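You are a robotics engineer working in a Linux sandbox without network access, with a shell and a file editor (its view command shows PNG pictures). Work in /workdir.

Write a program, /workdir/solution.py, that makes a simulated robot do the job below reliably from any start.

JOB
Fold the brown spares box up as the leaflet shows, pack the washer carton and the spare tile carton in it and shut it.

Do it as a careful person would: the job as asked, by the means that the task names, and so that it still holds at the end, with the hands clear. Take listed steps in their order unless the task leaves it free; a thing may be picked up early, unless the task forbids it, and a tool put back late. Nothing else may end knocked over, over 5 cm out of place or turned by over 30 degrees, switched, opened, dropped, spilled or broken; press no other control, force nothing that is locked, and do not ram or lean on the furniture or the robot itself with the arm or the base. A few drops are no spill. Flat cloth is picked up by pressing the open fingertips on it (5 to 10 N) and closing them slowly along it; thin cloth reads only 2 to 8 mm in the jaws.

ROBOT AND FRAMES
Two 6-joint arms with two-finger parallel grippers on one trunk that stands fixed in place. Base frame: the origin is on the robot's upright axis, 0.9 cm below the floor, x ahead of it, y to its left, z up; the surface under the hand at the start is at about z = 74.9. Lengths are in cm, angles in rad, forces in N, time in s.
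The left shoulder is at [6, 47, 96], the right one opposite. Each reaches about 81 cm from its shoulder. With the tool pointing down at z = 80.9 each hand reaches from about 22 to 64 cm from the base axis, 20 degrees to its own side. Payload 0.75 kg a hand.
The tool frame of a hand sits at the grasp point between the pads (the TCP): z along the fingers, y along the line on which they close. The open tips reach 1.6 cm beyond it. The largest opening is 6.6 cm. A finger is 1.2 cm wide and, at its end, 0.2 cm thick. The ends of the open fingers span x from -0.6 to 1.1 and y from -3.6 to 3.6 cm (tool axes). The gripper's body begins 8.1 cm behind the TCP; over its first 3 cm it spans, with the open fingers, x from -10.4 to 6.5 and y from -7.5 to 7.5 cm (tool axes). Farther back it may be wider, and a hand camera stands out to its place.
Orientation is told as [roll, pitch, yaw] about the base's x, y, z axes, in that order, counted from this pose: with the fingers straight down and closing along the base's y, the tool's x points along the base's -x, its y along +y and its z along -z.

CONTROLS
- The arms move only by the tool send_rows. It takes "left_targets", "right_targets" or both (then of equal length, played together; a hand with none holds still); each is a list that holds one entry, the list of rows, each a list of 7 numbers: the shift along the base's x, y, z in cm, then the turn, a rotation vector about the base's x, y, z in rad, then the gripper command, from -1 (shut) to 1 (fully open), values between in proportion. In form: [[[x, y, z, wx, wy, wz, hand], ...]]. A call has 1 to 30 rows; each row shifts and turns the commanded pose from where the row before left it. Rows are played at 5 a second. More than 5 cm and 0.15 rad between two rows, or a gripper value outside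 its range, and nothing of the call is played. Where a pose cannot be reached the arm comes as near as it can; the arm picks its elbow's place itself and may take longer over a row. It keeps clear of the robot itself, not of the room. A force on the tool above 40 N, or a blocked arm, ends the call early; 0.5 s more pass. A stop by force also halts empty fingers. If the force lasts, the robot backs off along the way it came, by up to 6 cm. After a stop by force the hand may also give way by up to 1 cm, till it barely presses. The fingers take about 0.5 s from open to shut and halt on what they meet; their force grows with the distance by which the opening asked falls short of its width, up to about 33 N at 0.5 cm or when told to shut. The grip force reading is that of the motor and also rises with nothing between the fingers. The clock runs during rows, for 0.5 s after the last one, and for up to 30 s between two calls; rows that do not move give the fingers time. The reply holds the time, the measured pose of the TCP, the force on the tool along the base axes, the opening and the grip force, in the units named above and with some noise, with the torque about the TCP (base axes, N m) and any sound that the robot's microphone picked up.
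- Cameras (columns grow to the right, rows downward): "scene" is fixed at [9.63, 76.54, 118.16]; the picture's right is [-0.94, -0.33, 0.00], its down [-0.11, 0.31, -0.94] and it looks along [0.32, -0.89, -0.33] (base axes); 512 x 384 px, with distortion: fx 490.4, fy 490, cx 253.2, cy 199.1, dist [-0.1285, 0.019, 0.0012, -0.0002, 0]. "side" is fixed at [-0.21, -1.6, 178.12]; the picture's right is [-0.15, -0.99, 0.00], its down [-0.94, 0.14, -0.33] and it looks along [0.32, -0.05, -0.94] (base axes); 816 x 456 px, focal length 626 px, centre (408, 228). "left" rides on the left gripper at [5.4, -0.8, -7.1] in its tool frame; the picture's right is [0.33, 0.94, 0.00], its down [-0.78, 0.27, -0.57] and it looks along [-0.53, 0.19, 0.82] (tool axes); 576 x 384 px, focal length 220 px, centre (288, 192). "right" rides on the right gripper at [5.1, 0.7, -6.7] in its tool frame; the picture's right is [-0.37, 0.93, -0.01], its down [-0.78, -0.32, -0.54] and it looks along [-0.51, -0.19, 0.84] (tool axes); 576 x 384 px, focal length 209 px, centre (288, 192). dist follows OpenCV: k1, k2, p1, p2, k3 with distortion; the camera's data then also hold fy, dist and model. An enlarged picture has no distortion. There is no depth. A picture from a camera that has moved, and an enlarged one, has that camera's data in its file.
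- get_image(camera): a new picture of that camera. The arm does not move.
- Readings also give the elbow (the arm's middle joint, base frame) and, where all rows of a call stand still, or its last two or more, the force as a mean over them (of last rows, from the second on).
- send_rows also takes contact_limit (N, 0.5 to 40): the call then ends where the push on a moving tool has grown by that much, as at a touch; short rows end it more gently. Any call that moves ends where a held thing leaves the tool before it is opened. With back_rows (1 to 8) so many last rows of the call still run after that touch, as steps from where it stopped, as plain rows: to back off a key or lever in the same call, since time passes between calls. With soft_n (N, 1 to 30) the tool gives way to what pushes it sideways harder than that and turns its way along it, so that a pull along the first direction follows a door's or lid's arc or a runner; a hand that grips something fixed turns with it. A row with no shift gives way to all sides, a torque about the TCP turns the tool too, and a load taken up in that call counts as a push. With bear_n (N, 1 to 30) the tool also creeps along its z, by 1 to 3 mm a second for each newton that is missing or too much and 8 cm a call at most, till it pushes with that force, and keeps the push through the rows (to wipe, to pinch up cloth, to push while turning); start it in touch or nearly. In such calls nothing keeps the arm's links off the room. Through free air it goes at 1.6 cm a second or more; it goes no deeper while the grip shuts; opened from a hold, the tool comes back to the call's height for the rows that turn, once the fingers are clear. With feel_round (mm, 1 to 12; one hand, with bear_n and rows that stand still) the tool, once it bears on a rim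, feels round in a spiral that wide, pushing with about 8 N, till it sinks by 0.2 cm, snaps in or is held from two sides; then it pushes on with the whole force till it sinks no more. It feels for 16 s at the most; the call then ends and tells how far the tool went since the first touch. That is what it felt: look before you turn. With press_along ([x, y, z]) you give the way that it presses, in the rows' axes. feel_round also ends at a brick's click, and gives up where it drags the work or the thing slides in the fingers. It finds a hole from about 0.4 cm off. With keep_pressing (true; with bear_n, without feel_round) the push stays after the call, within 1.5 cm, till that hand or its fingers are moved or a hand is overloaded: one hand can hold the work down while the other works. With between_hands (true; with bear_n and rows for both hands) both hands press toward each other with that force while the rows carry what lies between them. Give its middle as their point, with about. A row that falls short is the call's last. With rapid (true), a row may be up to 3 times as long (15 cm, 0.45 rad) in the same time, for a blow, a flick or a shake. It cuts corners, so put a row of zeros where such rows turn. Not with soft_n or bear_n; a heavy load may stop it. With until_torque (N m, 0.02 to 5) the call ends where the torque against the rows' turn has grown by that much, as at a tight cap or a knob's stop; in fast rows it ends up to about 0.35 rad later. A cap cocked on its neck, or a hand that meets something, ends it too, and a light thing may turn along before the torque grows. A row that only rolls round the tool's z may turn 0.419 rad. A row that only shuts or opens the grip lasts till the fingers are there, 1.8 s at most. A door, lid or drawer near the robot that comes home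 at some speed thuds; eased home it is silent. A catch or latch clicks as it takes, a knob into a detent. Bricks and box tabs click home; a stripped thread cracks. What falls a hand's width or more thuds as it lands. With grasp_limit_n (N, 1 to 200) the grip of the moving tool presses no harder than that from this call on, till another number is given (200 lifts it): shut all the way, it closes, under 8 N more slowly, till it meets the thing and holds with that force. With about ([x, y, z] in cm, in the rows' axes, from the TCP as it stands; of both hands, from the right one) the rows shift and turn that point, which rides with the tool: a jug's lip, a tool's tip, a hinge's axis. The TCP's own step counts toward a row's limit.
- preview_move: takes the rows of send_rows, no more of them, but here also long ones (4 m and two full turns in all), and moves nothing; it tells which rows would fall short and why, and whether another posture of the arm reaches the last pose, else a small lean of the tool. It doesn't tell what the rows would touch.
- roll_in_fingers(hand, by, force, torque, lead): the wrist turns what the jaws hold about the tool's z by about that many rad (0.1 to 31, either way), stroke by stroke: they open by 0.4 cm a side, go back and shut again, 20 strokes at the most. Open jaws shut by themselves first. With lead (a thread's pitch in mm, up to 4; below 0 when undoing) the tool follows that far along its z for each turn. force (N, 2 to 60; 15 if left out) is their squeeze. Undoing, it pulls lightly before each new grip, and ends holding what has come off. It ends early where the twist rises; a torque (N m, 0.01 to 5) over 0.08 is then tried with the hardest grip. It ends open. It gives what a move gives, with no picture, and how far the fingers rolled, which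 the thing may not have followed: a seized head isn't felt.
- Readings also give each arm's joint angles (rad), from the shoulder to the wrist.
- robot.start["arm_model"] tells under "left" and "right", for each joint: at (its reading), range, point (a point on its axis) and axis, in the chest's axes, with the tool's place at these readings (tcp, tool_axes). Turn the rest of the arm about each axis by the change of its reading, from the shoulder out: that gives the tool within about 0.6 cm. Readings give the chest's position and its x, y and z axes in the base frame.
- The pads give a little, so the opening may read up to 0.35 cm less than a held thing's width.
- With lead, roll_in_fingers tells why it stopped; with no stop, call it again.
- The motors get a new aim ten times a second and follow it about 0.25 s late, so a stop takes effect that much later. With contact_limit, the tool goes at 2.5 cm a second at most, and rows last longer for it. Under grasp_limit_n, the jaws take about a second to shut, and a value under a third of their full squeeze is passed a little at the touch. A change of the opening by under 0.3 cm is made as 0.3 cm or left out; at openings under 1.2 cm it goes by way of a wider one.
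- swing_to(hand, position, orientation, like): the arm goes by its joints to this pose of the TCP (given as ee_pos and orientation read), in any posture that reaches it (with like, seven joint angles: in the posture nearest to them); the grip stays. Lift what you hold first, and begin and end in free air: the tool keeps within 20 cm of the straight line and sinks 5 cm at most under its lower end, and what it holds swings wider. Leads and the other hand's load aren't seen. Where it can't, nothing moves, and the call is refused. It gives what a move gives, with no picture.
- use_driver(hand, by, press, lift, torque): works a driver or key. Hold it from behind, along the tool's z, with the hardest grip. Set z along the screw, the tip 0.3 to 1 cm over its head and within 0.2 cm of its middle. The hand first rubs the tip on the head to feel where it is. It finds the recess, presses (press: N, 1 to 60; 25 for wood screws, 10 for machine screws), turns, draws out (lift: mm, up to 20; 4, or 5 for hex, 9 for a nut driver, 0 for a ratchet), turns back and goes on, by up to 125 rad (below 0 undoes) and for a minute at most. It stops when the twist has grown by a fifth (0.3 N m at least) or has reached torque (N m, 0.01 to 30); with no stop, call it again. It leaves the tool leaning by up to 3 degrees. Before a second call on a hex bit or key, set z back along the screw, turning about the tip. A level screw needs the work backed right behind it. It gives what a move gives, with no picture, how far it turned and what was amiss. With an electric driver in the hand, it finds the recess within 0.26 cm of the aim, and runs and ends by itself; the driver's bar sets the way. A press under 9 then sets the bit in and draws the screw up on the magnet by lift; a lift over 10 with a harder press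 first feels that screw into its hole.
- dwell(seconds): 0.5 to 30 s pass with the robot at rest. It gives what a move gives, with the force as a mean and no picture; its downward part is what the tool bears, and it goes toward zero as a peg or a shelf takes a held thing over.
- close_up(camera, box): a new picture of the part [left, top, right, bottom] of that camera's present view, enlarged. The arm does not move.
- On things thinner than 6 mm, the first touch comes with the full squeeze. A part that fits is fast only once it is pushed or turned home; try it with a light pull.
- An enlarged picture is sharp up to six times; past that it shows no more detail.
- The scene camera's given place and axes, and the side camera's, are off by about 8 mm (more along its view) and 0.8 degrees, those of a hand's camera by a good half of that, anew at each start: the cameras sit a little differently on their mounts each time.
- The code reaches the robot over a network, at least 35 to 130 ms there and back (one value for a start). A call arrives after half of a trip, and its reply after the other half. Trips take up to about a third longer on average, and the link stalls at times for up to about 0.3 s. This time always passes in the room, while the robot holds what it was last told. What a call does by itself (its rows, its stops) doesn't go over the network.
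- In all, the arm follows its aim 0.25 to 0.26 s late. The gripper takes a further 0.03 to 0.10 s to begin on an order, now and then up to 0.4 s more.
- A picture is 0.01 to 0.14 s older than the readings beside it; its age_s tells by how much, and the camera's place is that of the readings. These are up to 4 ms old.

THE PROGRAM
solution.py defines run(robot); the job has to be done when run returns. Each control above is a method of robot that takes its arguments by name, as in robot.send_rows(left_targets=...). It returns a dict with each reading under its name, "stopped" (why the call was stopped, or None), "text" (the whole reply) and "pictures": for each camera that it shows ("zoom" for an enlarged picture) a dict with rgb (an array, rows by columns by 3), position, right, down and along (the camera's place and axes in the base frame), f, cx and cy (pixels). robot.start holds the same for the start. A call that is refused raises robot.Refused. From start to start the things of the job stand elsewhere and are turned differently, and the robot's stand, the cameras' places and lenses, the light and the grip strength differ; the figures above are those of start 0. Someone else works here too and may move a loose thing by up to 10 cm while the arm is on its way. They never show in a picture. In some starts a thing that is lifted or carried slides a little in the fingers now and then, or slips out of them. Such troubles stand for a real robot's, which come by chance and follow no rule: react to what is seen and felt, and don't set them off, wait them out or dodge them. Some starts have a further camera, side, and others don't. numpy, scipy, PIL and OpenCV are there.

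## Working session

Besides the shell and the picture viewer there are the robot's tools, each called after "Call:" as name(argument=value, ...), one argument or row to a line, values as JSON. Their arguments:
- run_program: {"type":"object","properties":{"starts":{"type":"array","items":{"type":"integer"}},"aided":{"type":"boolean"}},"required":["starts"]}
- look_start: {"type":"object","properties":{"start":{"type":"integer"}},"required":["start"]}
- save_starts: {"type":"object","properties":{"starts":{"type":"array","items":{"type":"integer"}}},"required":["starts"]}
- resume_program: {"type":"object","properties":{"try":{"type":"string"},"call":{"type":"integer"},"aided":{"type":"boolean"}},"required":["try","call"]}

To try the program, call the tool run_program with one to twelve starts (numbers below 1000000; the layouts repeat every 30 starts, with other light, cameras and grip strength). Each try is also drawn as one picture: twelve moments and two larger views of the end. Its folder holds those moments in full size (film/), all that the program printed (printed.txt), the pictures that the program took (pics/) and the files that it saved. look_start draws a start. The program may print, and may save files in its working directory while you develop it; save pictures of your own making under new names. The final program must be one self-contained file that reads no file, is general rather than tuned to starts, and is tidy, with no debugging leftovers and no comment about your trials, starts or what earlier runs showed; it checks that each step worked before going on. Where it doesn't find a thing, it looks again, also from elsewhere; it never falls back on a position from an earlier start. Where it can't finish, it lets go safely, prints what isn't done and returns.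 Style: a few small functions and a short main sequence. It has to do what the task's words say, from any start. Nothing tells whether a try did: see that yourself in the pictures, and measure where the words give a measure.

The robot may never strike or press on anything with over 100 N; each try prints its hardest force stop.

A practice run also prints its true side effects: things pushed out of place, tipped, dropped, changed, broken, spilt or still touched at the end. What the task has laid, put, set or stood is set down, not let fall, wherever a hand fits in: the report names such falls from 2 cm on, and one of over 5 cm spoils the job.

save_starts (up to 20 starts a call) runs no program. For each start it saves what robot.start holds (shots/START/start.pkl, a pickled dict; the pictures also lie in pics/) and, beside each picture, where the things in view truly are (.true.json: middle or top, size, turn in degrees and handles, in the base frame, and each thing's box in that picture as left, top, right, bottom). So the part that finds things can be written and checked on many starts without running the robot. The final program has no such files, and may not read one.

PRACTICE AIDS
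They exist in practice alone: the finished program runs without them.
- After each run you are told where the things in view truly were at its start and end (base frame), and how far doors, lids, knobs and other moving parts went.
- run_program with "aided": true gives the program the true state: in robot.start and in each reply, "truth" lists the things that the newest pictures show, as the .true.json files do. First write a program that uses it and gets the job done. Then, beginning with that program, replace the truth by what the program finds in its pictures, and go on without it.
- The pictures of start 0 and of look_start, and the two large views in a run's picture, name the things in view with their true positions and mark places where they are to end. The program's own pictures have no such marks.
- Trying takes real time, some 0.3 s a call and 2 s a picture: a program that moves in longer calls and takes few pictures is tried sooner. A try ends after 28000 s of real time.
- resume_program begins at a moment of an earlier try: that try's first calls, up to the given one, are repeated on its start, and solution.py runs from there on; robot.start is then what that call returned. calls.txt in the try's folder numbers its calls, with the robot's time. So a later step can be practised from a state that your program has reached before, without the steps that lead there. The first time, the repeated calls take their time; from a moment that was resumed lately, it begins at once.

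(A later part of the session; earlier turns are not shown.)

Call:
run_program(
  starts=[160,161,162,163,164,165,166,167,168,169,177,178],
  aided=true,
)

```text
start 160: the program ran to its end; ended at 1922 s after 750 calls; force stops 0; side effects: none; picture: runs/103_start160/film.png
truly, at the start (base frame, cm): brown spares box middle [36.3, -19.1, 73.9], turned -100.0 degrees; washer carton middle [37.9, 9.1, 74.6], turned 51.0 degrees; brown spares box inside top [36.4, -19.1, 74.0], turned -100.0 degrees; spare tile carton middle [46.7, -3.6, 74.7], turned 96.0 degrees; brown spares box right side middle [34.5, -28.9, 73.9], turned to -0.0 degrees (shut 90.0, open 0.0); brown spares box right front ear middle [25.5, -27.2, 73.9], turned to -0.0 degrees (shut 90.0, open 0.0); brown spares box front wall middle [27.5, -17.5, 73.9], turned to -0.0 degrees (shut 90.0, open 0.0); brown spares box right back ear middle [43.2, -30.4, 73.9], turned to 0.0 degrees (shut 90.0, open 0.0); valve housing middle [31.5, -44.6, 76.8], turned -75.0 degrees; brown spares box wall top middle [24.9, -17.1, 73.9], turned to -0.0 degrees (shut 90.0, open 0.0); brown spares box left front ear middle [29.0, -7.7, 73.9], turned to -0.0 degrees (shut 90.0, open 0.0); brown spares box back wall middle [45.1, -20.7, 73.9], turned to -0.0 degrees (shut 90.0, open 0.0); brown spares box inner wall middle [22.4, -16.6, 73.9], turned to 0.0 degrees (shut 90.0, open 0.0); brown spares box left side middle [38.0, -9.3, 73.9], turned to -0.0 degrees (shut 90.0, open 0.0); yellow float middle [20.8, -44.2, 75.1], turned -135.0 degrees; brown spares box right lid wing middle [52.0, -30.9, 73.9], turned to 0.0 degrees (shut 90.0, open 0.0)
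truly, at the end (base frame, cm): brown spares box middle [36.7, 6.1, 73.9], turned 179.0 degrees; washer carton middle [33.3, 6.0, 74.9], turned 90.0 degrees; brown spares box inside top [36.7, 6.0, 74.0], turned 179.0 degrees; spare tile carton middle [39.4, 5.8, 75.0], turned 91.0 degrees; valve housing middle [31.5, -44.6, 76.8], turned -75.0 degrees; yellow float middle [20.8, -44.2, 75.1], turned -135.0 degrees; plunger tube middle [42.7, -54.1, 77.9], turned -66.0 degrees; ring weight middle [34.4, -59.4, 74.4], turned -132.0 degrees; brown spares box wall top middle [36.8, 12.5, 78.4], turned to 85.0 degrees (shut 90.0, open 0.0); brown spares box right front ear middle [32.0, 12.6, 76.1], turned to 89.6 degrees (shut 90.0, open 0.0); brown spares box front wall middle [36.8, 12.8, 76.1], turned to 89.4 degrees (shut 90.0, open 0.0); brown spares box inner wall middle [36.8, 12.1, 76.2], turned to 94.0 degrees (shut 90.0, open 0.0); brown spares box lid flap middle [36.8, 11.7, 75.9], turned to 84.0 degrees (shut 90.0, open 0.0); seal ring middle [20.6, -61.7, 74.1], turned -100.0 degrees; brown spares box left front ear middle [41.6, 12.4, 76.1], turned to 89.6 degrees (shut 90.0, open 0.0); leaflet middle [56.1, -62.5, 87.0], turned -99.0 degrees
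truly, parts that move: brown spares box right side turns from 90 (shut) to 0 (open) degrees: -0 at the start, -0 to 134.4 on the way, 89.8 at the end; brown spares box right front ear turns from 90 (shut) to 0 (open) degrees: -0 at the start, -0.5 to 143.8 on the way, 89.6 at the end; brown spares box front wall turns from 90 (shut) to 0 (open) degrees: -0 at the start, -0 to 91 on the way, 89.4 at the end; brown spares box right back ear turns from 90 (shut) to 0 (open) degrees: 0 at the start, -0.4 to 144.3 on the way, 89.4 at the end; brown spares box wall top turns from 90 (shut) to 0 (open) degrees: -0 at the start, -0 to 98.3 on the way, 85 at the end; brown spares box left front ear turns from 90 (shut) to 0 (open) degrees: -0 at the start, -17.5 to 139.8 on the way, 89.6 at the end; brown spares box back wall turns from 90 (shut) to 0 (open) degrees: -0 at the start, -2.5 to 90.6 on the way, 87.4 at the end; brown spares box inner wall turns from 90 (shut) to 0 (open) degrees: 0 at the start, 0 to 99.2 on the way, 94 at the end

start 161: the program ran to its end; ended at 2015 s after 786 calls; force stops 0; side effects: none; picture: runs/103_start161/film.png
truly, at the start (base frame, cm): brown spares box middle [36.8, -7.2, 74.1], turned -114.0 degrees; washer carton middle [36.9, 13.8, 74.9], turned -116.0 degrees; brown spares box inside top [36.9, -7.2, 74.3], turned -114.0 degrees; spare tile carton middle [48.3, 8.0, 74.9], turned -40.0 degrees; brown spares box right side middle [32.8, -16.3, 74.1], turned to -0.0 degrees (shut 90.0, open 0.0); brown spares box left front ear middle [32.3, 5.6, 74.1], turned to -0.0 degrees (shut 90.0, open 0.0); brown spares box right front ear middle [24.4, -12.6, 74.1], turned to -0.0 degrees (shut 90.0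, open 0.0); brown spares box front wall middle [28.6, -3.6, 74.1], turned to -0.0 degrees (shut 90.0, open 0.0); brown spares box right back ear middle [40.9, -19.8, 74.1], turned to 0.0 degrees (shut 90.0, open 0.0); brown spares box wall top middle [26.2, -2.6, 74.1], turned to -0.0 degrees (shut 90.0, open 0.0); brown spares box back wall middle [45.0, -10.7, 74.1], turned to -0.0 degrees (shut 90.0, open 0.0); brown spares box left side middle [40.7, 1.9, 74.1], turned to -0.0 degrees (shut 90.0, open 0.0); brown spares box inner wall middle [23.9, -1.5, 74.1], turned to -0.0 degrees (shut 90.0, open 0.0); brown spares box left back ear middle [48.9, -1.7, 74.1], turned to 0.0 degrees (shut 90.0, open 0.0); brown spares box right lid wing middle [49.4, -22.4, 74.1], turned to 0.0 degrees (shut 90.0, open 0.0); brown spares box lid middle [52.7, -14.1, 74.1], turned to -0.0 degrees (shut 90.0, open 0.0)
truly, at the end (base frame, cm): brown spares box middle [35.9, 4.0, 74.1], turned -179.0 degrees; washer carton middle [32.9, 3.4, 75.2], turned -88.0 degrees; brown spares box inside top [36.0, 3.9, 74.3], turned -179.0 degrees; spare tile carton middle [39.1, 3.4, 75.2], turned -92.0 degrees; valve housing middle [36.6, -42.1, 77.1], turned -149.0 degrees; yellow float middle [29.0, -44.4, 75.4], turned -106.0 degrees; seal ring middle [38.8, -53.2, 74.4], turned -58.0 degrees; plunger tube middle [53.6, -50.2, 78.0], turned -63.0 degrees; ring weight middle [45.5, -56.4, 74.6], turned -101.0 degrees; brown spares box wall top middle [35.8, 10.4, 78.7], turned to 83.4 degrees (shut 90.0, open 0.0); brown spares box front wall middle [35.8, 10.7, 76.4], turned to 89.4 degrees (shut 90.0, open 0.0); brown spares box inner wall middle [35.8, 10.0, 76.5], turned to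 95.6 degrees (shut 90.0, open 0.0); brown spares box lid flap middle [35.8, 9.5, 76.3], turned to 84.5 degrees (shut 90.0, open 0.0); brown spares box left front ear middle [40.6, 10.5, 76.4], turned to 89.6 degrees (shut 90.0, open 0.0); valve base middle [43.7, -68.2, 77.8], turned -106.0 degrees; brown spares box lid middle [36.0, 3.3, 78.4], turned to 95.1 degrees (shut 90.0, open 0.0)
truly, parts that move: brown spares box right side turns from 90 (shut) to 0 (open) degrees: -0 at the start, -0 to 139.5 on the way, 89.6 at the end; brown spares box left front ear turns from 90 (shut) to 0 (open) degrees: -0 at the start, -0.5 to 134.5 on the way, 89.6 at the end; brown spares box right front ear turns from 90 (shut) to 0 (open) degrees: -0 at the start, -10.6 to 142.5 on the way, 89.6 at the end; brown spares box front wall turns from 90 (shut) to 0 (open) degrees: -0 at the start, -0 to 91.2 on the way, 89.4 at the end; brown spares box right back ear turns from 90 (shut) to 0 (open) degrees: 0 at the start, -10.6 to 145 on the way, 89.6 at the end; brown spares box wall top turns from 90 (shut) to 0 (open) degrees: -0 at the start, -0 to 97.9 on the way, 83.4 at the end; brown spares box back wall turns from 90 (shut) to 0 (open) degrees: -0 at the start, -0.8 to 90.6 on the way, 87.4 at the end; brown spares box left side turns from 90 (shut) to 0 (open) degrees: -0 at the start, -0 to 134.4 on the way, 89.6 at the end

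start 162: the program ran to its end; ended at 1922 s after 745 calls; force stops 0; side effects: none; picture: runs/103_start162/film.png
truly, at the start (base frame, cm): brown spares box middle [36.9, -17.5, 73.9], turned -91.0 degrees; washer carton middle [34.4, 8.1, 74.7], turned -7.0 degrees; brown spares box inside top [37.0, -17.5, 74.1], turned -91.0 degrees; spare tile carton middle [45.4, 2.8, 74.7], turned -123.0 degrees; brown spares box right back ear middle [45.6, -27.5, 73.9], turned to 0.0 degrees (shut 90.0, open 0.0); brown spares box right side middle [36.7, -27.5, 73.9], turned to -0.0 degrees (shut 90.0, open 0.0); brown spares box left side middle [37.0, -7.6, 73.9], turned to -0.0 degrees (shut 90.0, open 0.0); brown spares box back wall middle [45.8, -17.7, 73.9], turned to -0.0 degrees (shut 90.0, open 0.0); brown spares box left front ear middle [27.8, -7.5, 73.9], turned to -0.0 degrees (shut 90.0, open 0.0); brown spares box right lid wing middle [54.3, -26.6, 73.9], turned to 0.0 degrees (shut 90.0, open 0.0); brown spares box left back ear middle [45.9, -7.8, 73.9], turned to 0.0 degrees (shut 90.0, open 0.0); brown spares box right front ear middle [27.6, -27.3, 73.9], turned to -0.0 degrees (shut 90.0, open 0.0); brown spares box lid middle [54.2, -17.8, 73.9], turned to -0.0 degrees (shut 90.0, open 0.0); brown spares box front wall middle [27.9, -17.4, 73.9], turned to -0.0 degrees (shut 90.0, open 0.0); plunger tube middle [50.7, -47.0, 77.9], turned -50.0 degrees; brown spares box wall top middle [25.3, -17.4, 73.9], turned to -0.0 degrees (shut 90.0, open 0.0)
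truly, at the end (base frame, cm): brown spares box middle [35.9, 4.6, 73.9], turned -180.0 degrees; washer carton middle [38.9, 4.7, 75.0], turned 93.0 degrees; brown spares box inside top [35.9, 4.4, 74.1], turned -180.0 degrees; spare tile carton middle [32.9, 4.8, 75.0], turned -90.0 degrees; yellow float middle [27.4, -49.6, 75.4], turned -97.0 degrees; valve housing middle [40.1, -50.5, 77.1], turned -66.0 degrees; plunger tube middle [50.7, -47.0, 77.9], turned -50.0 degrees; brown spares box wall top middle [35.9, 11.0, 78.5], turned to 84.2 degrees (shut 90.0, open 0.0); seal ring middle [32.7, -62.0, 74.2], turned -85.0 degrees; brown spares box right front ear middle [31.1, 10.9, 76.2], turned to 89.6 degrees (shut 90.0, open 0.0); brown spares box front wall middle [35.9, 11.3, 76.2], turned to 89.4 degrees (shut 90.0, open 0.0); brown spares box inner wall middle [35.9, 10.6, 76.3], turned to 94.8 degrees (shut 90.0, open 0.0); ring weight middle [46.9, -58.7, 74.4], turned -87.0 degrees; brown spares box lid flap middle [35.9, 10.1, 76.0], turned to 84.2 degrees (shut 90.0, open 0.0); brown spares box left front ear middle [40.7, 11.0, 76.2], turned to 89.6 degrees (shut 90.0, open 0.0); brown spares box lid middle [35.9, 3.9, 78.1], turned to 95.5 degrees (shut 90.0, open 0.0)
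truly, parts that move: brown spares box right back ear turns from 90 (shut) to 0 (open) degrees: 0 at the start, -0.1 to 143.4 on the way, 89.4 at the end; brown spares box right side turns from 90 (shut) to 0 (open) degrees: -0 at the start, -0 to 134.2 on the way, 89.7 at the end; brown spares box left side turns from 90 (shut) to 0 (open) degrees: -0 at the start, -0 to 142.1 on the way, 89.7 at the end; brown spares box back wall turns from 90 (shut) to 0 (open) degrees: -0 at the start, -2 to 90.6 on the way, 87.6 at the end; brown spares box left front ear turns from 90 (shut) to 0 (open) degrees: -0 at the start, -17.1 to 141.7 on the way, 89.6 at the end; brown spares box right lid wing turns from 90 (shut) to 0 (open) degrees: 0 at the start, -0.4 to 154.6 on the way, 91.5 at the end; brown spares box left back ear turns from 90 (shut) to 0 (open) degrees: 0 at the start, -17.1 to 139.3 on the way, 89.4 at the end; brown spares box right front ear turns from 90 (shut) to 0 (open) degrees: -0 at the start, -0.1 to 141.8 on the way, 89.6 at the end

start 163: the program ran to its end; ended at 1876 s after 722 calls; force stops 0; side effects: none; picture: runs/103_start163/film.png
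truly, at the start (base frame, cm): brown spares box middle [37.5, -13.4, 73.9], turned -87.0 degrees; washer carton middle [36.4, 19.3, 74.6], turned -67.0 degrees; brown spares box inside top [37.7, -13.4, 74.0], turned -87.0 degrees; spare tile carton middle [39.8, 5.4, 74.6], turned 147.0 degrees; brown spares box right side middle [38.1, -23.3, 73.9], turned to -0.0 degrees (shut 90.0, open 0.0); brown spares box right front ear middle [28.9, -23.8, 73.9], turned to -0.0 degrees (shut 90.0, open 0.0); brown spares box front wall middle [28.6, -13.9, 73.9], turned to -0.0 degrees (shut 90.0, open 0.0); brown spares box right back ear middle [46.9, -22.8, 73.9], turned to 0.0 degrees (shut 90.0, open 0.0); brown spares box wall top middle [26.0, -14.0, 73.9], turned to -0.0 degrees (shut 90.0, open 0.0); brown spares box back wall middle [46.4, -12.9, 73.9], turned to -0.0 degrees (shut 90.0, open 0.0); yellow float middle [31.3, -37.1, 75.2], turned -68.0 degrees; brown spares box inner wall middle [23.5, -14.2, 73.9], turned to -0.0 degrees (shut 90.0, open 0.0); valve housing middle [45.7, -38.7, 76.8], turned -46.0 degrees; brown spares box left side middle [37.0, -3.5, 73.9], turned to -0.0 degrees (shut 90.0, open 0.0); brown spares box left front ear middle [27.8, -4.0, 73.9], turned to -0.0 degrees (shut 90.0, open 0.0); brown spares box right lid wing middle [55.6, -21.3, 73.9], turned to 0.0 degrees (shut 90.0, open 0.0)
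truly, at the end (base frame, cm): brown spares box middle [35.8, 4.5, 73.9], turned 179.0 degrees; washer carton middle [32.7, 3.8, 74.9], turned -91.0 degrees; brown spares box inside top [35.8, 4.3, 74.0], turned 179.0 degrees; spare tile carton middle [38.8, 3.9, 74.9], turned 91.0 degrees; yellow float middle [31.3, -37.1, 75.2], turned -68.0 degrees; valve housing middle [45.7, -38.7, 76.8], turned -46.0 degrees; ring weight middle [41.8, -47.6, 74.3], turned -36.0 degrees; seal ring middle [31.4, -55.7, 74.2], turned -35.0 degrees; plunger tube middle [50.7, -47.2, 78.0], turned -102.0 degrees; brown spares box wall top middle [35.9, 10.8, 78.4], turned to 83.1 degrees (shut 90.0, open 0.0); brown spares box right front ear middle [31.1, 10.9, 76.1], turned to 89.6 degrees (shut 90.0, open 0.0); brown spares box front wall middle [35.9, 11.1, 76.1], turned to 89.4 degrees (shut 90.0, open 0.0); brown spares box inner wall middle [35.9, 10.4, 76.2], turned to 96.0 degrees (shut 90.0, open 0.0); valve base middle [45.9, -61.3, 77.5], turned -67.0 degrees; brown spares box lid flap middle [35.9, 10.0, 75.9], turned to 84.0 degrees (shut 90.0, open 0.0); brown spares box left front ear middle [40.7, 10.7, 76.1], turned to 89.6 degrees (shut 90.0, open 0.0)
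truly, parts that move: brown spares box right side turns from 90 (shut) to 0 (open) degrees: -0 at the start, -0 to 134.5 on the way, 89.7 at the end; brown spares box right front ear turns from 90 (shut) to 0 (open) degrees: -0 at the start, -0.6 to 144 on the way, 89.6 at the end; brown spares box front wall turns from 90 (shut) to 0 (open) degrees: -0 at the start, -0 to 90.9 on the way, 89.4 at the end; brown spares box right back ear turns from 90 (shut) to 0 (open) degrees: 0 at the start, -0.6 to 142 on the way, 89.4 at the end; brown spares box wall top turns from 90 (shut) to 0 (open) degrees: -0 at the start, -0 to 98.2 on the way, 83.1 at the end; brown spares box back wall turns from 90 (shut) to 0 (open) degrees: -0 at the start, -1.1 to 90.6 on the way, 87.4 at the end; brown spares box inner wall turns from 90 (shut) to 0 (open) degrees: -0 at the start, -0 to 100.2 on the way, 96 at the end; brown spares box left side turns from 90 (shut) to 0 (open) degrees: -0 at the start, -0 to 137.5 on the way, 89.8 at the end

start 164: the program ran to its end; ended at 2059 s after 807 calls; force stops 0; side effects: none; picture: runs/103_start164/film.png
truly, at the start (base frame, cm): brown spares box middle [39.4, -20.9, 74.0], turned -81.0 degrees; washer carton middle [30.4, -1.8, 74.8], turned 164.0 degrees; brown spares box inside top [39.5, -20.8, 74.1], turned -81.0 degrees; spare tile carton middle [44.9, 0.9, 74.8], turned 53.0 degrees; brown spares box left front ear middle [28.8, -12.5, 74.0], turned to -0.0 degrees (shut 90.0, open 0.0); brown spares box left side middle [37.8, -11.1, 74.0], turned to -0.0 degrees (shut 90.0, open 0.0); brown spares box right side middle [40.9, -30.7, 74.0], turned to -0.0 degrees (shut 90.0, open 0.0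); brown spares box right front ear middle [31.8, -32.1, 74.0], turned to -0.0 degrees (shut 90.0, open 0.0); valve housing middle [41.1, -47.3, 76.9], turned -91.0 degrees; brown spares box front wall middle [30.5, -22.3, 74.0], turned to -0.0 degrees (shut 90.0, open 0.0); brown spares box right back ear middle [49.7, -29.3, 74.0], turned to 0.0 degrees (shut 90.0, open 0.0); brown spares box wall top middle [28.0, -22.7, 74.0], turned to -0.0 degrees (shut 90.0, open 0.0); yellow float middle [31.8, -44.7, 75.3], turned -89.0 degrees; brown spares box back wall middle [48.2, -19.5, 74.0], turned to -0.0 degrees (shut 90.0, open 0.0); brown spares box inner wall middle [25.5, -23.1, 74.0], turned to 0.0 degrees (shut 90.0, open 0.0); brown spares box left back ear middle [46.6, -9.7, 74.0], turned to 0.0 degrees (shut 90.0, open 0.0)
truly, at the end (base frame, cm): brown spares box middle [35.1, 4.6, 74.0], turned -180.0 degrees; washer carton middle [31.7, 4.6, 75.1], turned -90.0 degrees; spare tile carton middle [38.0, 4.3, 75.1], turned 90.0 degrees; yellow float middle [31.8, -44.7, 75.3], turned -89.0 degrees; valve housing middle [41.1, -47.3, 76.9], turned -91.0 degrees; brown spares box wall top middle [35.1, 11.0, 78.5], turned to 81.6 degrees (shut 90.0, open 0.0); ring weight middle [43.4, -58.1, 74.5], turned -108.0 degrees; brown spares box right front ear middle [30.3, 11.0, 76.2], turned to 89.6 degrees (shut 90.0, open 0.0); brown spares box front wall middle [35.1, 11.3, 76.2], turned to 89.4 degrees (shut 90.0, open 0.0); plunger tube middle [55.2, -50.8, 77.9], turned -67.0 degrees; brown spares box inner wall middle [35.1, 10.6, 76.4], turned to 97.4 degrees (shut 90.0, open 0.0); brown spares box lid flap middle [35.1, 10.1, 76.1], turned to 84.5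 degrees (shut 90.0, open 0.0); brown spares box left front ear middle [39.9, 11.0, 76.2], turned to 89.6 degrees (shut 90.0, open 0.0); seal ring middle [35.5, -65.1, 74.2], turned -95.0 degrees; brown spares box lid middle [35.1, 3.9, 78.2], turned to 95.2 degrees (shut 90.0, open 0.0); brown spares box right side middle [27.5, 4.6, 76.2], turned to 89.6 degrees (shut 90.0, open 0.0)
truly, parts that move: brown spares box left front ear turns from 90 (shut) to 0 (open) degrees: -0 at the start, -2.2 to 138 on the way, 89.6 at the end; brown spares box left side turns from 90 (shut) to 0 (open) degrees: -0 at the start, -0 to 135.5 on the way, 89.6 at the end; brown spares box right side turns from 90 (shut) to 0 (open) degrees: -0 at the start, -0 to 134.1 on the way, 89.6 at the end; brown spares box right front ear turns from 90 (shut) to 0 (open) degrees: -0 at the start, -0 to 146.2 on the way, 89.6 at the end; brown spares box front wall turns from 90 (shut) to 0 (open) degrees: -0 at the start, -0 to 91.2 on the way, 89.4 at the end; brown spares box right back ear turns from 90 (shut) to 0 (open) degrees: 0 at the start, 0 to 143.6 on the way, 89.6 at the end; brown spares box wall top turns from 90 (shut) to 0 (open) degrees: -0 at the start, -0 to 98.3 on the way, 81.6 at the end; brown spares box back wall turns from 90 (shut) to 0 (open) degrees: -0 at the start, -1.6 to 90.6 on the way, 87.4 at the end

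start 165: the program ran to its end; ended at 2028 s after 784 calls; force stops 0; side effects: none; picture: runs/103_start165/film.png
truly, at the start (base frame, cm): brown spares box middle [36.4, -13.3, 75.1], turned -174.0 degrees; washer carton middle [29.7, 14.6, 75.8], turned -29.0 degrees; brown spares box inside top [36.4, -13.4, 75.2], turned -174.0 degrees; spare tile carton middle [47.5, 10.8, 75.9], turned 46.0 degrees; brown spares box right side middle [26.5, -14.4, 75.1], turned to -0.0 degrees (shut 90.0, open 0.0); brown spares box right back ear middle [27.5, -23.2, 75.1], turned to 0.0 degrees (shut 90.0, open 0.0); brown spares box back wall middle [37.4, -22.1, 75.1], turned to -0.0 degrees (shut 90.0, open 0.0); brown spares box inner wall middle [34.8, 0.7, 75.1], turned to 0.0 degrees (shut 90.0, open 0.0); brown spares box wall top middle [35.1, -1.8, 75.1], turned to -0.0 degrees (shut 90.0, open 0.0); brown spares box right front ear middle [25.5, -5.2, 75.1], turned to -0.0 degrees (shut 90.0, open 0.0); brown spares box right lid wing middle [29.5, -31.7, 75.1], turned to 0.0 degrees (shut 90.0, open 0.0); brown spares box front wall middle [35.4, -4.4, 75.1], turned to -0.0 degrees (shut 90.0, open 0.0); brown spares box lid middle [38.3, -30.5, 75.1], turned to -0.0 degrees (shut 90.0, open 0.0); brown spares box left side middle [46.2, -12.2, 75.1], turned to -0.0 degrees (shut 90.0, open 0.0); brown spares box left back ear middle [47.2, -21.0, 75.1], turned to 0.0 degrees (shut 90.0, open 0.0); brown spares box left lid wing middle [47.1, -29.8, 75.1], turned to 0.0 degrees (shut 90.0, open 0.0)
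truly, at the end (base frame, cm): brown spares box middle [36.3, 5.1, 75.1], turned 179.0 degrees; washer carton middle [33.6, 5.1, 76.1], turned -96.0 degrees; spare tile carton middle [39.3, 4.6, 76.2], turned 89.0 degrees; yellow float middle [34.8, -45.6, 76.3], turned -137.0 degrees; valve housing middle [47.4, -48.9, 78.3], turned -85.0 degrees; seal ring middle [41.1, -55.0, 75.3], turned -132.0 degrees; brown spares box wall top middle [36.4, 11.4, 79.6], turned to 83.8 degrees (shut 90.0, open 0.0); plunger tube middle [54.9, -47.8, 79.2], turned -114.0 degrees; brown spares box right front ear middle [31.6, 11.5, 77.4], turned to 89.6 degrees (shut 90.0, open 0.0); brown spares box front wall middle [36.4, 11.8, 77.3], turned to 89.4 degrees (shut 90.0, open 0.0); brown spares box inner wall middle [36.4, 11.0, 77.4], turned to 95.2 degrees (shut 90.0, open 0.0); brown spares box lid flap middle [36.4, 10.6, 77.3], turned to 85.0 degrees (shut 90.0, open 0.0); brown spares box left front ear middle [41.2, 11.3, 77.4], turned to 89.6 degrees (shut 90.0, open 0.0); ring weight middle [45.0, -60.6, 75.5], turned -140.0 degrees; brown spares box lid middle [36.3, 4.4, 79.4], turned to 94.6 degrees (shut 90.0, open 0.0); brown spares box right side middle [28.6, 5.2, 77.3], turned to 89.5 degrees (shut 90.0, open 0.0)
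truly, parts that move: brown spares box right side turns from 90 (shut) to 0 (open) degrees: -0 at the start, -0 to 142.3 on the way, 89.5 at the end; brown spares box right back ear turns from 90 (shut) to 0 (open) degrees: 0 at the start, -17.6 to 146 on the way, 89.4 at the end; brown spares box back wall turns from 90 (shut) to 0 (open) degrees: -0 at the start, -1.5 to 90.6 on the way, 87.3 at the end; brown spares box inner wall turns from 90 (shut) to 0 (open) degrees: 0 at the start, 0 to 99.1 on the way, 95.2 at the end; brown spares box wall top turns from 90 (shut) to 0 (open) degrees: -0 at the start, -0 to 97.8 on the way, 83.8 at the end; brown spares box right front ear turns from 90 (shut) to 0 (open) degrees: -0 at the start, -17.7 to 144.5 on the way, 89.6 at the end; brown spares box right lid wing turns from 90 (shut) to 0 (open) degrees: 0 at the start, -0.1 to 158.7 on the way, 93.8 at the end; brown spares box front wall turns from 90 (shut) to 0 (open) degrees: -0 at the start, -0 to 90.9 on the way, 89.4 at the end

start 166: the program ran to its end; ended at 1989 s after 768 calls; force stops 0; side effects: none; picture: runs/103_start166/film.png
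truly, at the start (base frame, cm): brown spares box middle [34.0, -18.8, 73.5], turned -99.0 degrees; washer carton middle [44.6, 6.2, 74.4], turned 121.0 degrees; brown spares box inside top [34.2, -18.8, 73.7], turned -99.0 degrees; spare tile carton middle [27.3, -1.2, 74.4], turned 142.0 degrees; valve housing middle [38.0, -43.2, 76.7], turned -55.0 degrees; brown spares box right back ear middle [41.2, -30.0, 73.5], turned to 0.0 degrees (shut 90.0, open 0.0); brown spares box right side middle [32.4, -28.6, 73.5], turned to -0.0 degrees (shut 90.0, open 0.0); brown spares box left side middle [35.6, -9.0, 73.5], turned to -0.0 degrees (shut 90.0, open 0.0); brown spares box back wall middle [42.8, -20.2, 73.5], turned to -0.0 degrees (shut 90.0, open 0.0); brown spares box right lid wing middle [50.0, -30.4, 73.5], turned to 0.0 degrees (shut 90.0, open 0.0); brown spares box left front ear middle [26.5, -7.6, 73.5], turned to -0.0 degrees (shut 90.0, open 0.0); brown spares box lid middle [51.1, -21.6, 73.5], turned to -0.0 degrees (shut 90.0, open 0.0); brown spares box left back ear middle [44.3, -10.5, 73.5], turned to 0.0 degrees (shut 90.0, open 0.0); brown spares box right front ear middle [23.4, -27.1, 73.5], turned to -0.0 degrees (shut 90.0, open 0.0); yellow float middle [26.2, -45.2, 74.9], turned -143.0 degrees; plunger tube middle [45.2, -51.6, 77.7], turned -106.0 degrees
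truly, at the end (base frame, cm): brown spares box middle [35.1, 5.2, 73.5], turned -179.0 degrees; washer carton middle [32.1, 4.6, 74.7], turned 97.0 degrees; brown spares box inside top [35.1, 5.0, 73.7], turned -179.0 degrees; spare tile carton middle [38.3, 5.3, 74.7], turned 89.0 degrees; valve housing middle [38.0, -43.2, 76.7], turned -55.0 degrees; yellow float middle [26.2, -45.2, 74.9], turned -143.0 degrees; plunger tube middle [45.2, -51.6, 77.7], turned -106.0 degrees; ring weight middle [36.6, -53.3, 74.0], turned -79.0 degrees; seal ring middle [26.7, -55.8, 73.8], turned -35.0 degrees; brown spares box wall top middle [35.0, 11.5, 78.1], turned to 83.5 degrees (shut 90.0, open 0.0); brown spares box right front ear middle [30.2, 11.4, 75.8], turned to 89.6 degrees (shut 90.0, open 0.0); brown spares box front wall middle [35.0, 11.8, 75.8], turned to 89.4 degrees (shut 90.0, open 0.0); brown spares box inner wall middle [35.0, 11.1, 75.9], turned to 95.5 degrees (shut 90.0, open 0.0); brown spares box lid flap middle [35.0, 10.7, 75.9], turned to 85.4 degrees (shut 90.0, open 0.0); brown spares box left front ear middle [39.8, 11.6, 75.8], turned to 89.6 degrees (shut 90.0, open 0.0); leaflet middle [61.0, 19.3, 86.7], turned -90.0 degrees
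truly, parts that move: brown spares box right back ear turns from 90 (shut) to 0 (open) degrees: 0 at the start, 0 to 143.3 on the way, 89.4 at the end; brown spares box right side turns from 90 (shut) to 0 (open) degrees: -0 at the start, -0 to 127.8 on the way, 89.9 at the end; brown spares box left side turns from 90 (shut) to 0 (open) degrees: -0 at the start, -0 to 137.7 on the way, 89.4 at the end; brown spares box back wall turns from 90 (shut) to 0 (open) degrees: -0 at the start, -1 to 90.6 on the way, 87.3 at the end; brown spares box right lid wing turns from 90 (shut) to 0 (open) degrees: 0 at the start, 0 to 156.9 on the way, 93.4 at the end; brown spares box left front ear turns from 90 (shut) to 0 (open) degrees: -0 at the start, -6.9 to 138.6 on the way, 89.6 at the end; brown spares box lid turns from 90 (shut) to 0 (open) degrees: -0 at the start, -1.8 to 94.2 on the way, 94.2 at the end; brown spares box left back ear turns from 90 (shut) to 0 (open) degrees: 0 at the start, -6.9 to 140.7 on the way, 89.4 at the end

start 167: the program ran to its end; ended at 1860 s after 706 calls; force stops 0; side effects: none; picture: runs/103_start167/film.png
truly, at the start (base frame, cm): brown spares box middle [36.7, -11.7, 74.0], turned -93.0 degrees; washer carton middle [33.0, 19.5, 74.9], turned 7.0 degrees; brown spares box inside top [36.9, -11.8, 74.2], turned -93.0 degrees; spare tile carton middle [48.4, 7.5, 74.8], turned 31.0 degrees; brown spares box right side middle [36.3, -21.7, 74.0], turned to -0.0 degrees (shut 90.0, open 0.0); brown spares box right back ear middle [45.1, -22.1, 74.0], turned to 0.0 degrees (shut 90.0, open 0.0); brown spares box back wall middle [45.6, -12.2, 74.0], turned to -0.0 degrees (shut 90.0, open 0.0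); valve housing middle [44.6, -37.7, 77.2], turned -87.0 degrees; brown spares box right front ear middle [27.1, -21.2, 74.0], turned to -0.0 degrees (shut 90.0, open 0.0); brown spares box right lid wing middle [53.9, -21.5, 74.0], turned to 0.0 degrees (shut 90.0, open 0.0); brown spares box front wall middle [27.8, -11.3, 74.0], turned to -0.0 degrees (shut 90.0, open 0.0); brown spares box lid middle [54.0, -12.6, 74.0], turned to -0.0 degrees (shut 90.0, open 0.0); yellow float middle [36.7, -38.1, 75.3], turned -42.0 degrees; brown spares box wall top middle [25.2, -11.2, 74.0], turned to -0.0 degrees (shut 90.0, open 0.0); brown spares box left side middle [37.2, -1.8, 74.0], turned to -0.0 degrees (shut 90.0, open 0.0); brown spares box left back ear middle [46.1, -2.3, 74.0], turned to 0.0 degrees (shut 90.0, open 0.0)
truly, at the end (base frame, cm): brown spares box middle [35.6, 4.0, 74.0], turned -179.0 degrees; washer carton middle [38.6, 3.6, 75.2], turned 91.0 degrees; brown spares box inside top [35.6, 3.8, 74.2], turned -179.0 degrees; spare tile carton middle [32.4, 3.4, 75.1], turned 90.0 degrees; yellow float middle [36.7, -38.1, 75.3], turned -42.0 degrees; valve housing middle [44.6, -37.7, 77.2], turned -87.0 degrees; seal ring middle [32.7, -54.3, 74.3], turned -83.0 degrees; plunger tube middle [54.0, -38.0, 78.3], turned -56.0 degrees; ring weight middle [50.2, -47.3, 74.5], turned -71.0 degrees; brown spares box wall top middle [35.5, 10.3, 78.6], turned to 83.4 degrees (shut 90.0, open 0.0); brown spares box right front ear middle [30.7, 10.2, 76.3], turned to 89.6 degrees (shut 90.0, open 0.0); brown spares box front wall middle [35.5, 10.6, 76.3], turned to 89.4 degrees (shut 90.0, open 0.0); brown spares box inner wall middle [35.5, 9.9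, 76.4], turned to 95.6 degrees (shut 90.0, open 0.0); brown spares box lid flap middle [35.5, 9.5, 76.5], turned to 85.7 degrees (shut 90.0, open 0.0); brown spares box left front ear middle [40.3, 10.4, 76.3], turned to 89.6 degrees (shut 90.0, open 0.0); valve base middle [48.2, -64.9, 78.0], turned -82.0 degrees
truly, parts that move: brown spares box right side turns from 90 (shut) to 0 (open) degrees: -0 at the start, -0 to 132.9 on the way, 89.4 at the end; brown spares box right back ear turns from 90 (shut) to 0 (open) degrees: 0 at the start, 0 to 141.5 on the way, 89.5 at the end; brown spares box back wall turns from 90 (shut) to 0 (open) degrees: -0 at the start, -1.8 to 90.6 on the way, 87.3 at the end; brown spares box right front ear turns from 90 (shut) to 0 (open) degrees: -0 at the start, -0 to 145.7 on the way, 89.6 at the end; brown spares box right lid wing turns from 90 (shut) to 0 (open) degrees: 0 at the start, 0 to 152.8 on the way, 90.3 at the end; brown spares box front wall turns from 90 (shut) to 0 (open) degrees: -0 at the start, -0 to 91.2 on the way, 89.4 at the end; brown spares box lid turns from 90 (shut) to 0 (open) degrees: -0 at the start, -0.9 to 93.9 on the way, 93.9 at the end; brown spares box wall top turns from 90 (shut) to 0 (open) degrees: -0 at the start, -0 to 97.8 on the way, 83.4 at the end

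start 168: the program ran to its end; ended at 1927 s after 733 calls; force stops 0; side effects: none; picture: runs/103_start168/film.png
truly, at the start (base frame, cm): brown spares box middle [37.8, -28.6, 74.6], turned -98.0 degrees; washer carton middle [38.8, -7.8, 75.5], turned -7.0 degrees; brown spares box inside top [38.0, -28.6, 74.8], turned -98.0 degrees; spare tile carton middle [45.4, 0.6, 75.4], turned -99.0 degrees; valve housing middle [31.7, -57.1, 77.9], turned -120.0 degrees; brown spares box right side middle [36.4, -38.4, 74.6], turned to -0.0 degrees (shut 90.0, open 0.0); brown spares box right back ear middle [45.2, -39.7, 74.6], turned to 0.0 degrees (shut 90.0, open 0.0); plunger tube middle [41.9, -59.8, 78.6], turned -106.0 degrees; brown spares box right lid wing middle [53.9, -39.9, 74.6], turned to 0.0 degrees (shut 90.0, open 0.0); brown spares box right front ear middle [27.3, -37.1, 74.6], turned to -0.0 degrees (shut 90.0, open 0.0); brown spares box back wall middle [46.6, -29.9, 74.6], turned to -0.0 degrees (shut 90.0, open 0.0); yellow float middle [22.8, -50.5, 75.9], turned -159.0 degrees; brown spares box left front ear middle [30.1, -17.5, 74.6], turned to -0.0 degrees (shut 90.0, open 0.0); brown spares box left side middle [39.2, -18.8, 74.6], turned to -0.0 degrees (shut 90.0, open 0.0); leaflet middle [55.3, -67.5, 87.7], turned -98.0 degrees; brown spares box lid middle [54.9, -31.1, 74.6], turned to -0.0 degrees (shut 90.0, open 0.0)
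truly, at the end (base frame, cm): brown spares box middle [36.0, 4.2, 74.6], turned -179.0 degrees; washer carton middle [39.1, 4.0, 75.8], turned 89.0 degrees; brown spares box inside top [36.0, 4.1, 74.8], turned -179.0 degrees; spare tile carton middle [32.8, 3.8, 75.7], turned -86.0 degrees; yellow float middle [22.8, -50.5, 75.9], turned -159.0 degrees; valve housing middle [31.7, -57.1, 77.9], turned -120.0 degrees; plunger tube middle [41.9, -59.8, 78.6], turned -106.0 degrees; brown spares box wall top middle [35.9, 10.6, 79.1], turned to 84.6 degrees (shut 90.0, open 0.0); brown spares box right front ear middle [31.1, 10.5, 76.9], turned to 89.6 degrees (shut 90.0, open 0.0); brown spares box front wall middle [35.9, 10.9, 76.9], turned to 89.4 degrees (shut 90.0, open 0.0); brown spares box inner wall middle [35.9, 10.2, 77.0], turned to 94.4 degrees (shut 90.0, open 0.0); ring weight middle [34.9, -64.9, 75.1], turned -146.0 degrees; brown spares box lid flap middle [35.9, 9.8, 76.6], turned to 84.0 degrees (shut 90.0, open 0.0); brown spares box left front ear middle [40.7, 10.7, 76.9], turned to 89.6 degrees (shut 90.0, open 0.0); seal ring middle [26.1, -65.6, 74.9], turned -79.0 degrees; brown spares box lid middle [36.0, 3.5, 78.8], turned to 95.6 degrees (shut 90.0, open 0.0)
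truly, parts that move: brown spares box right side turns from 90 (shut) to 0 (open) degrees: -0 at the start, -0 to 135.3 on the way, 89.7 at the end; brown spares box right back ear turns from 90 (shut) to 0 (open) degrees: 0 at the start, -2 to 145.9 on the way, 89.6 at the end; brown spares box right lid wing turns from 90 (shut) to 0 (open) degrees: 0 at the start, 0 to 159.3 on the way, 94.3 at the end; brown spares box right front ear turns from 90 (shut) to 0 (open) degrees: -0 at the start, -2 to 146.8 on the way, 89.6 at the end; brown spares box back wall turns from 90 (shut) to 0 (open) degrees: -0 at the start, -2.3 to 90.6 on the way, 87.4 at the end; brown spares box left front ear turns from 90 (shut) to 0 (open) degrees: -0 at the start, -14.3 to 140.4 on the way, 89.6 at the end; brown spares box left side turns from 90 (shut) to 0 (open) degrees: -0 at the start, -0 to 141.3 on the way, 89.7 at the end; brown spares box lid turns from 90 (shut) to 0 (open) degrees: -0 at the start, -1.2 to 95.6 on the way, 95.6 at the end

start 169: the program ran to its end; ended at 1911 s after 733 calls; force stops 0; side effects: none; picture: runs/103_start169/film.png
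truly, at the start (base frame, cm): brown spares box middle [31.1, -7.0, 73.6], turned -90.0 degrees; washer carton middle [45.2, 9.3, 74.4], turned -73.0 degrees; brown spares box inside top [31.3, -7.0, 73.8], turned -90.0 degrees; spare tile carton middle [31.3, 19.4, 74.4], turned -105.0 degrees; brown spares box right back ear middle [40.0, -16.8, 73.6], turned to 0.0 degrees (shut 90.0, open 0.0); brown spares box back wall middle [40.0, -7.0, 73.6], turned to -0.0 degrees (shut 90.0, open 0.0); brown spares box right lid wing middle [48.7, -15.8, 73.6], turned to 0.0 degrees (shut 90.0, open 0.0); brown spares box right side middle [31.1, -16.9, 73.6], turned to -0.0 degrees (shut 90.0, open 0.0); brown spares box lid middle [48.4, -6.9, 73.6], turned to -0.0 degrees (shut 90.0, open 0.0); brown spares box left back ear middle [40.0, 2.9, 73.6], turned to 0.0 degrees (shut 90.0, open 0.0); valve housing middle [37.0, -33.2, 76.9], turned -64.0 degrees; brown spares box left lid wing middle [48.7, 1.9, 73.6], turned to 0.0 degrees (shut 90.0, open 0.0); brown spares box lid flap middle [56.4, -6.9, 73.6], turned to 0.0 degrees (shut 90.0, open 0.0); brown spares box left side middle [31.1, 2.9, 73.6], turned to -0.0 degrees (shut 90.0, open 0.0); brown spares box right front ear middle [22.0, -16.9, 73.6], turned to -0.0 degrees (shut 90.0, open 0.0); brown spares box front wall middle [22.2, -7.0, 73.6], turned to -0.0 degrees (shut 90.0, open 0.0)
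truly, at the end (base frame, cm): brown spares box middle [36.1, 5.2, 73.6], turned -178.0 degrees; washer carton middle [39.3, 4.8, 74.7], turned -88.0 degrees; brown spares box inside top [36.1, 5.1, 73.8], turned -178.0 degrees; spare tile carton middle [33.1, 4.7, 74.7], turned -88.0 degrees; valve housing middle [37.0, -33.2, 76.9], turned -64.0 degrees; yellow float middle [29.9, -36.1, 75.1], turned -150.0 degrees; plunger tube middle [42.7, -41.1, 77.4], turned -103.0 degrees; ring weight middle [39.4, -47.5, 74.0], turned -79.0 degrees; seal ring middle [27.8, -53.0, 73.9], turned -120.0 degrees; leaflet middle [58.9, -47.8, 86.7], turned -82.0 degrees; valve base middle [37.1, -61.7, 77.7], turned -40.0 degrees; brown spares box wall top middle [35.9, 11.6, 78.2], turned to 84.1 degrees (shut 90.0, open 0.0); brown spares box right front ear middle [31.1, 11.4, 75.9], turned to 89.6 degrees (shut 90.0, open 0.0); brown spares box front wall middle [35.9, 11.9, 75.9], turned to 89.4 degrees (shut 90.0, open 0.0); brown spares box inner wall middle [35.9, 11.2, 76.0], turned to 95.0 degrees (shut 90.0, open 0.0); brown spares box lid flap middle [35.9, 10.7, 75.6], turned to 84.0 degrees (shut 90.0, open 0.0)
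truly, parts that move: brown spares box right back ear turns from 90 (shut) to 0 (open) degrees: 0 at the start, 0 to 145.2 on the way, 89.6 at the end; brown spares box back wall turns from 90 (shut) to 0 (open) degrees: -0 at the start, -0.8 to 90.6 on the way, 87.4 at the end; brown spares box right lid wing turns from 90 (shut) to 0 (open) degrees: 0 at the start, -0.2 to 156.2 on the way, 92.5 at the end; brown spares box right side turns from 90 (shut) to 0 (open) degrees: -0 at the start, -0 to 133.3 on the way, 89.8 at the end; brown spares box lid turns from 90 (shut) to 0 (open) degrees: -0 at the start, -0.8 to 95.6 on the way, 95.6 at the end; brown spares box left back ear turns from 90 (shut) to 0 (open) degrees: 0 at the start, -5.9 to 136 on the way, 89.6 at the end; brown spares box left lid wing turns from 90 (shut) to 0 (open) degrees: 0 at the start, 0 to 159.8 on the way, 94.6 at the end; brown spares box lid flap turns from 90 (shut) to 0 (open) degrees: 0 at the start, -1.5 to 111.9 on the way, 84 at the end

start 177: the program ran to its end; ended at 1922 s after 724 calls; force stops 0; side effects: none; picture: runs/103_start177/film.png
truly, at the start (base frame, cm): brown spares box middle [46.3, -20.1, 74.4], turned -110.0 degrees; washer carton middle [32.5, -2.6, 75.1], turned 179.0 degrees; brown spares box inside top [46.4, -20.2, 74.5], turned -110.0 degrees; spare tile carton middle [48.1, 4.5, 75.2], turned -101.0 degrees; brown spares box right front ear middle [34.3, -26.4, 74.4], turned to -0.0 degrees (shut 90.0, open 0.0); brown spares box front wall middle [37.9, -17.1, 74.4], turned to -0.0 degrees (shut 90.0, open 0.0); brown spares box wall top middle [35.4, -16.3, 74.4], turned to -0.0 degrees (shut 90.0, open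 0.0); brown spares box inner wall middle [33.0, -15.4, 74.4], turned to 0.0 degrees (shut 90.0, open 0.0); brown spares box right side middle [43.0, -29.5, 74.4], turned to -0.0 degrees (shut 90.0, open 0.0); brown spares box left front ear middle [40.9, -7.7, 74.4], turned to -0.0 degrees (shut 90.0, open 0.0); brown spares box right back ear middle [51.3, -32.4, 74.4], turned to 0.0 degrees (shut 90.0, open 0.0); brown spares box left side middle [49.6, -10.8, 74.4], turned to -0.0 degrees (shut 90.0, open 0.0); brown spares box back wall middle [54.7, -23.1, 74.4], turned to -0.0 degrees (shut 90.0, open 0.0); brown spares box left back ear middle [57.9, -13.8, 74.4], turned to 0.0 degrees (shut 90.0, open 0.0); plunger tube middle [48.6, -49.2, 78.2], turned -117.0 degrees; brown spares box right lid wing middle [59.9, -34.4, 74.4], turned to 0.0 degrees (shut 90.0, open 0.0)
truly, at the end (base frame, cm): brown spares box middle [36.5, 4.8, 74.4], turned -180.0 degrees; washer carton middle [33.5, 4.1, 75.4], turned -88.0 degrees; brown spares box inside top [36.5, 4.6, 74.5], turned -180.0 degrees; valve housing middle [39.0, -53.6, 77.4], turned -120.0 degrees; yellow float middle [27.0, -51.8, 75.7], turned -72.0 degrees; plunger tube middle [48.6, -49.2, 78.2], turned -117.0 degrees; seal ring middle [24.8, -59.5, 74.6], turned -116.0 degrees; brown spares box wall top middle [36.5, 11.1, 78.9], turned to 83.9 degrees (shut 90.0, open 0.0); brown spares box right front ear middle [31.7, 11.1, 76.6], turned to 89.6 degrees (shut 90.0, open 0.0); brown spares box front wall middle [36.5, 11.5, 76.6], turned to 89.4 degrees (shut 90.0, open 0.0); brown spares box inner wall middle [36.5, 10.8, 76.7], turned to 95.1 degrees (shut 90.0, open 0.0); brown spares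 box lid flap middle [36.5, 10.3, 76.6], turned to 84.8 degrees (shut 90.0, open 0.0); brown spares box left front ear middle [41.3, 11.1, 76.6], turned to 89.6 degrees (shut 90.0, open 0.0); ring weight middle [35.5, -65.1, 74.8], turned -75.0 degrees; brown spares box lid middle [36.5, 4.1, 78.6], turned to 94.8 degrees (shut 90.0, open 0.0); brown spares box right side middle [28.9, 4.7, 76.6], turned to 90.0 degrees (shut 90.0, open 0.0)
truly, parts that move: brown spares box right front ear turns from 90 (shut) to 0 (open) degrees: -0 at the start, -4 to 144 on the way, 89.6 at the end; brown spares box front wall turns from 90 (shut) to 0 (open) degrees: -0 at the start, -0 to 91 on the way, 89.4 at the end; brown spares box wall top turns from 90 (shut) to 0 (open) degrees: -0 at the start, -0 to 98.3 on the way, 83.9 at the end; brown spares box inner wall turns from 90 (shut) to 0 (open) degrees: 0 at the start, 0 to 100.3 on the way, 95.1 at the end; brown spares box right side turns from 90 (shut) to 0 (open) degrees: -0 at the start, -0 to 136.3 on the way, 90 at the end; brown spares box left front ear turns from 90 (shut) to 0 (open) degrees: -0 at the start, -9.9 to 140 on the way, 89.6 at the end; brown spares box right back ear turns from 90 (shut) to 0 (open) degrees: 0 at the start, -4 to 146.9 on the way, 89.4 at the end; brown spares box left side turns from 90 (shut) to 0 (open) degrees: -0 at the start, -0 to 139.2 on the way, 89.6 at the end

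start 178: the program ran to its end; ended at 1898 s after 727 calls; force stops 0; side effects: none; picture: runs/103_start178/film.png
truly, at the start (base frame, cm): brown spares box middle [41.6, -27.1, 74.5], turned -124.0 degrees; washer carton middle [44.8, 4.1, 75.4], turned 160.0 degrees; brown spares box inside top [41.7, -27.2, 74.7], turned -124.0 degrees; spare tile carton middle [40.7, -6.2, 75.3], turned -49.0 degrees; valve housing middle [33.8, -51.4, 77.5], turned -118.0 degrees; brown spares box right side middle [36.0, -35.3, 74.5], turned to -0.0 degrees (shut 90.0, open 0.0); brown spares box right back ear middle [43.4, -40.2, 74.5], turned to 0.0 degrees (shut 90.0, open 0.0); brown spares box right front ear middle [28.5, -30.1, 74.5], turned to -0.0 degrees (shut 90.0, open 0.0); brown spares box back wall middle [49.0, -32.1, 74.5], turned to -0.0 degrees (shut 90.0, open 0.0); brown spares box right lid wing middle [51.2, -44.3, 74.5], turned to 0.0 degrees (shut 90.0, open 0.0); brown spares box left front ear middle [39.6, -13.7, 74.5], turned to -0.0 degrees (shut 90.0, open 0.0); brown spares box front wall middle [34.2, -22.0, 74.5], turned to -0.0 degrees (shut 90.0, open 0.0); brown spares box wall top middle [32.1, -20.6, 74.5], turned to -0.0 degrees (shut 90.0, open 0.0); brown spares box lid middle [55.9, -36.8, 74.5], turned to -0.0 degrees (shut 90.0, open 0.0); brown spares box inner wall middle [30.0, -19.2, 74.5], turned to 0.0 degrees (shut 90.0, open 0.0); yellow float middle [22.5, -54.2, 75.9], turned -128.0 degrees
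truly, at the end (base frame, cm): brown spares box middle [35.2, 4.3, 74.5], turned -180.0 degrees; washer carton middle [31.9, 3.2, 75.7], turned 85.0 degrees; brown spares box inside top [35.2, 4.1, 74.7], turned -180.0 degrees; spare tile carton middle [38.1, 3.3, 75.6], turned -88.0 degrees; valve housing middle [33.8, -51.4, 77.5], turned -118.0 degrees; yellow float middle [22.5, -54.2, 75.9], turned -128.0 degrees; brown spares box wall top middle [35.2, 10.6, 79.1], turned to 82.9 degrees (shut 90.0, open 0.0); plunger tube middle [42.5, -62.7, 78.6], turned -100.0 degrees; brown spares box right front ear middle [30.4, 10.6, 76.8], turned to 89.6 degrees (shut 90.0, open 0.0); brown spares box front wall middle [35.2, 11.0, 76.8], turned to 89.4 degrees (shut 90.0, open 0.0); brown spares box inner wall middle [35.2, 10.3, 76.9], turned to 96.2 degrees (shut 90.0, open 0.0); brown spares box lid flap middle [35.2, 9.8, 76.8], turned to 85.1 degrees (shut 90.0, open 0.0); brown spares box left front ear middle [40.0, 10.6, 76.8], turned to 89.6 degrees (shut 90.0, open 0.0); seal ring middle [21.5, -67.0, 74.8], turned -49.0 degrees; ring weight middle [31.6, -69.6, 75.0], turned -84.0 degrees; brown spares box lid middle [35.2, 3.6, 78.8], turned to 94.6 degrees (shut 90.0, open 0.0)
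truly, parts that move: brown spares box right side turns from 90 (shut) to 0 (open) degrees: -0 at the start, -0 to 134 on the way, 89.7 at the end; brown spares box right back ear turns from 90 (shut) to 0 (open) degrees: 0 at the start, 0 to 143.1 on the way, 89.4 at the end; brown spares box right front ear turns from 90 (shut) to 0 (open) degrees: -0 at the start, -0 to 143.1 on the way, 89.6 at the end; brown spares box back wall turns from 90 (shut) to 0 (open) degrees: -0 at the start, -1.5 to 90.6 on the way, 87.4 at the end; brown spares box right lid wing turns from 90 (shut) to 0 (open) degrees: 0 at the start, 0 to 156 on the way, 91.9 at the end; brown spares box left front ear turns from 90 (shut) to 0 (open) degrees: -0 at the start, -13 to 137.3 on the way, 89.6 at the end; brown spares box front wall turns from 90 (shut) to 0 (open) degrees: -0 at the start, -0 to 90.9 on the way, 89.4 at the end; brown spares box wall top turns from 90 (shut) to 0 (open) degrees: -0 at the start, -0 to 98.2 on the way, 82.9 at the end
```

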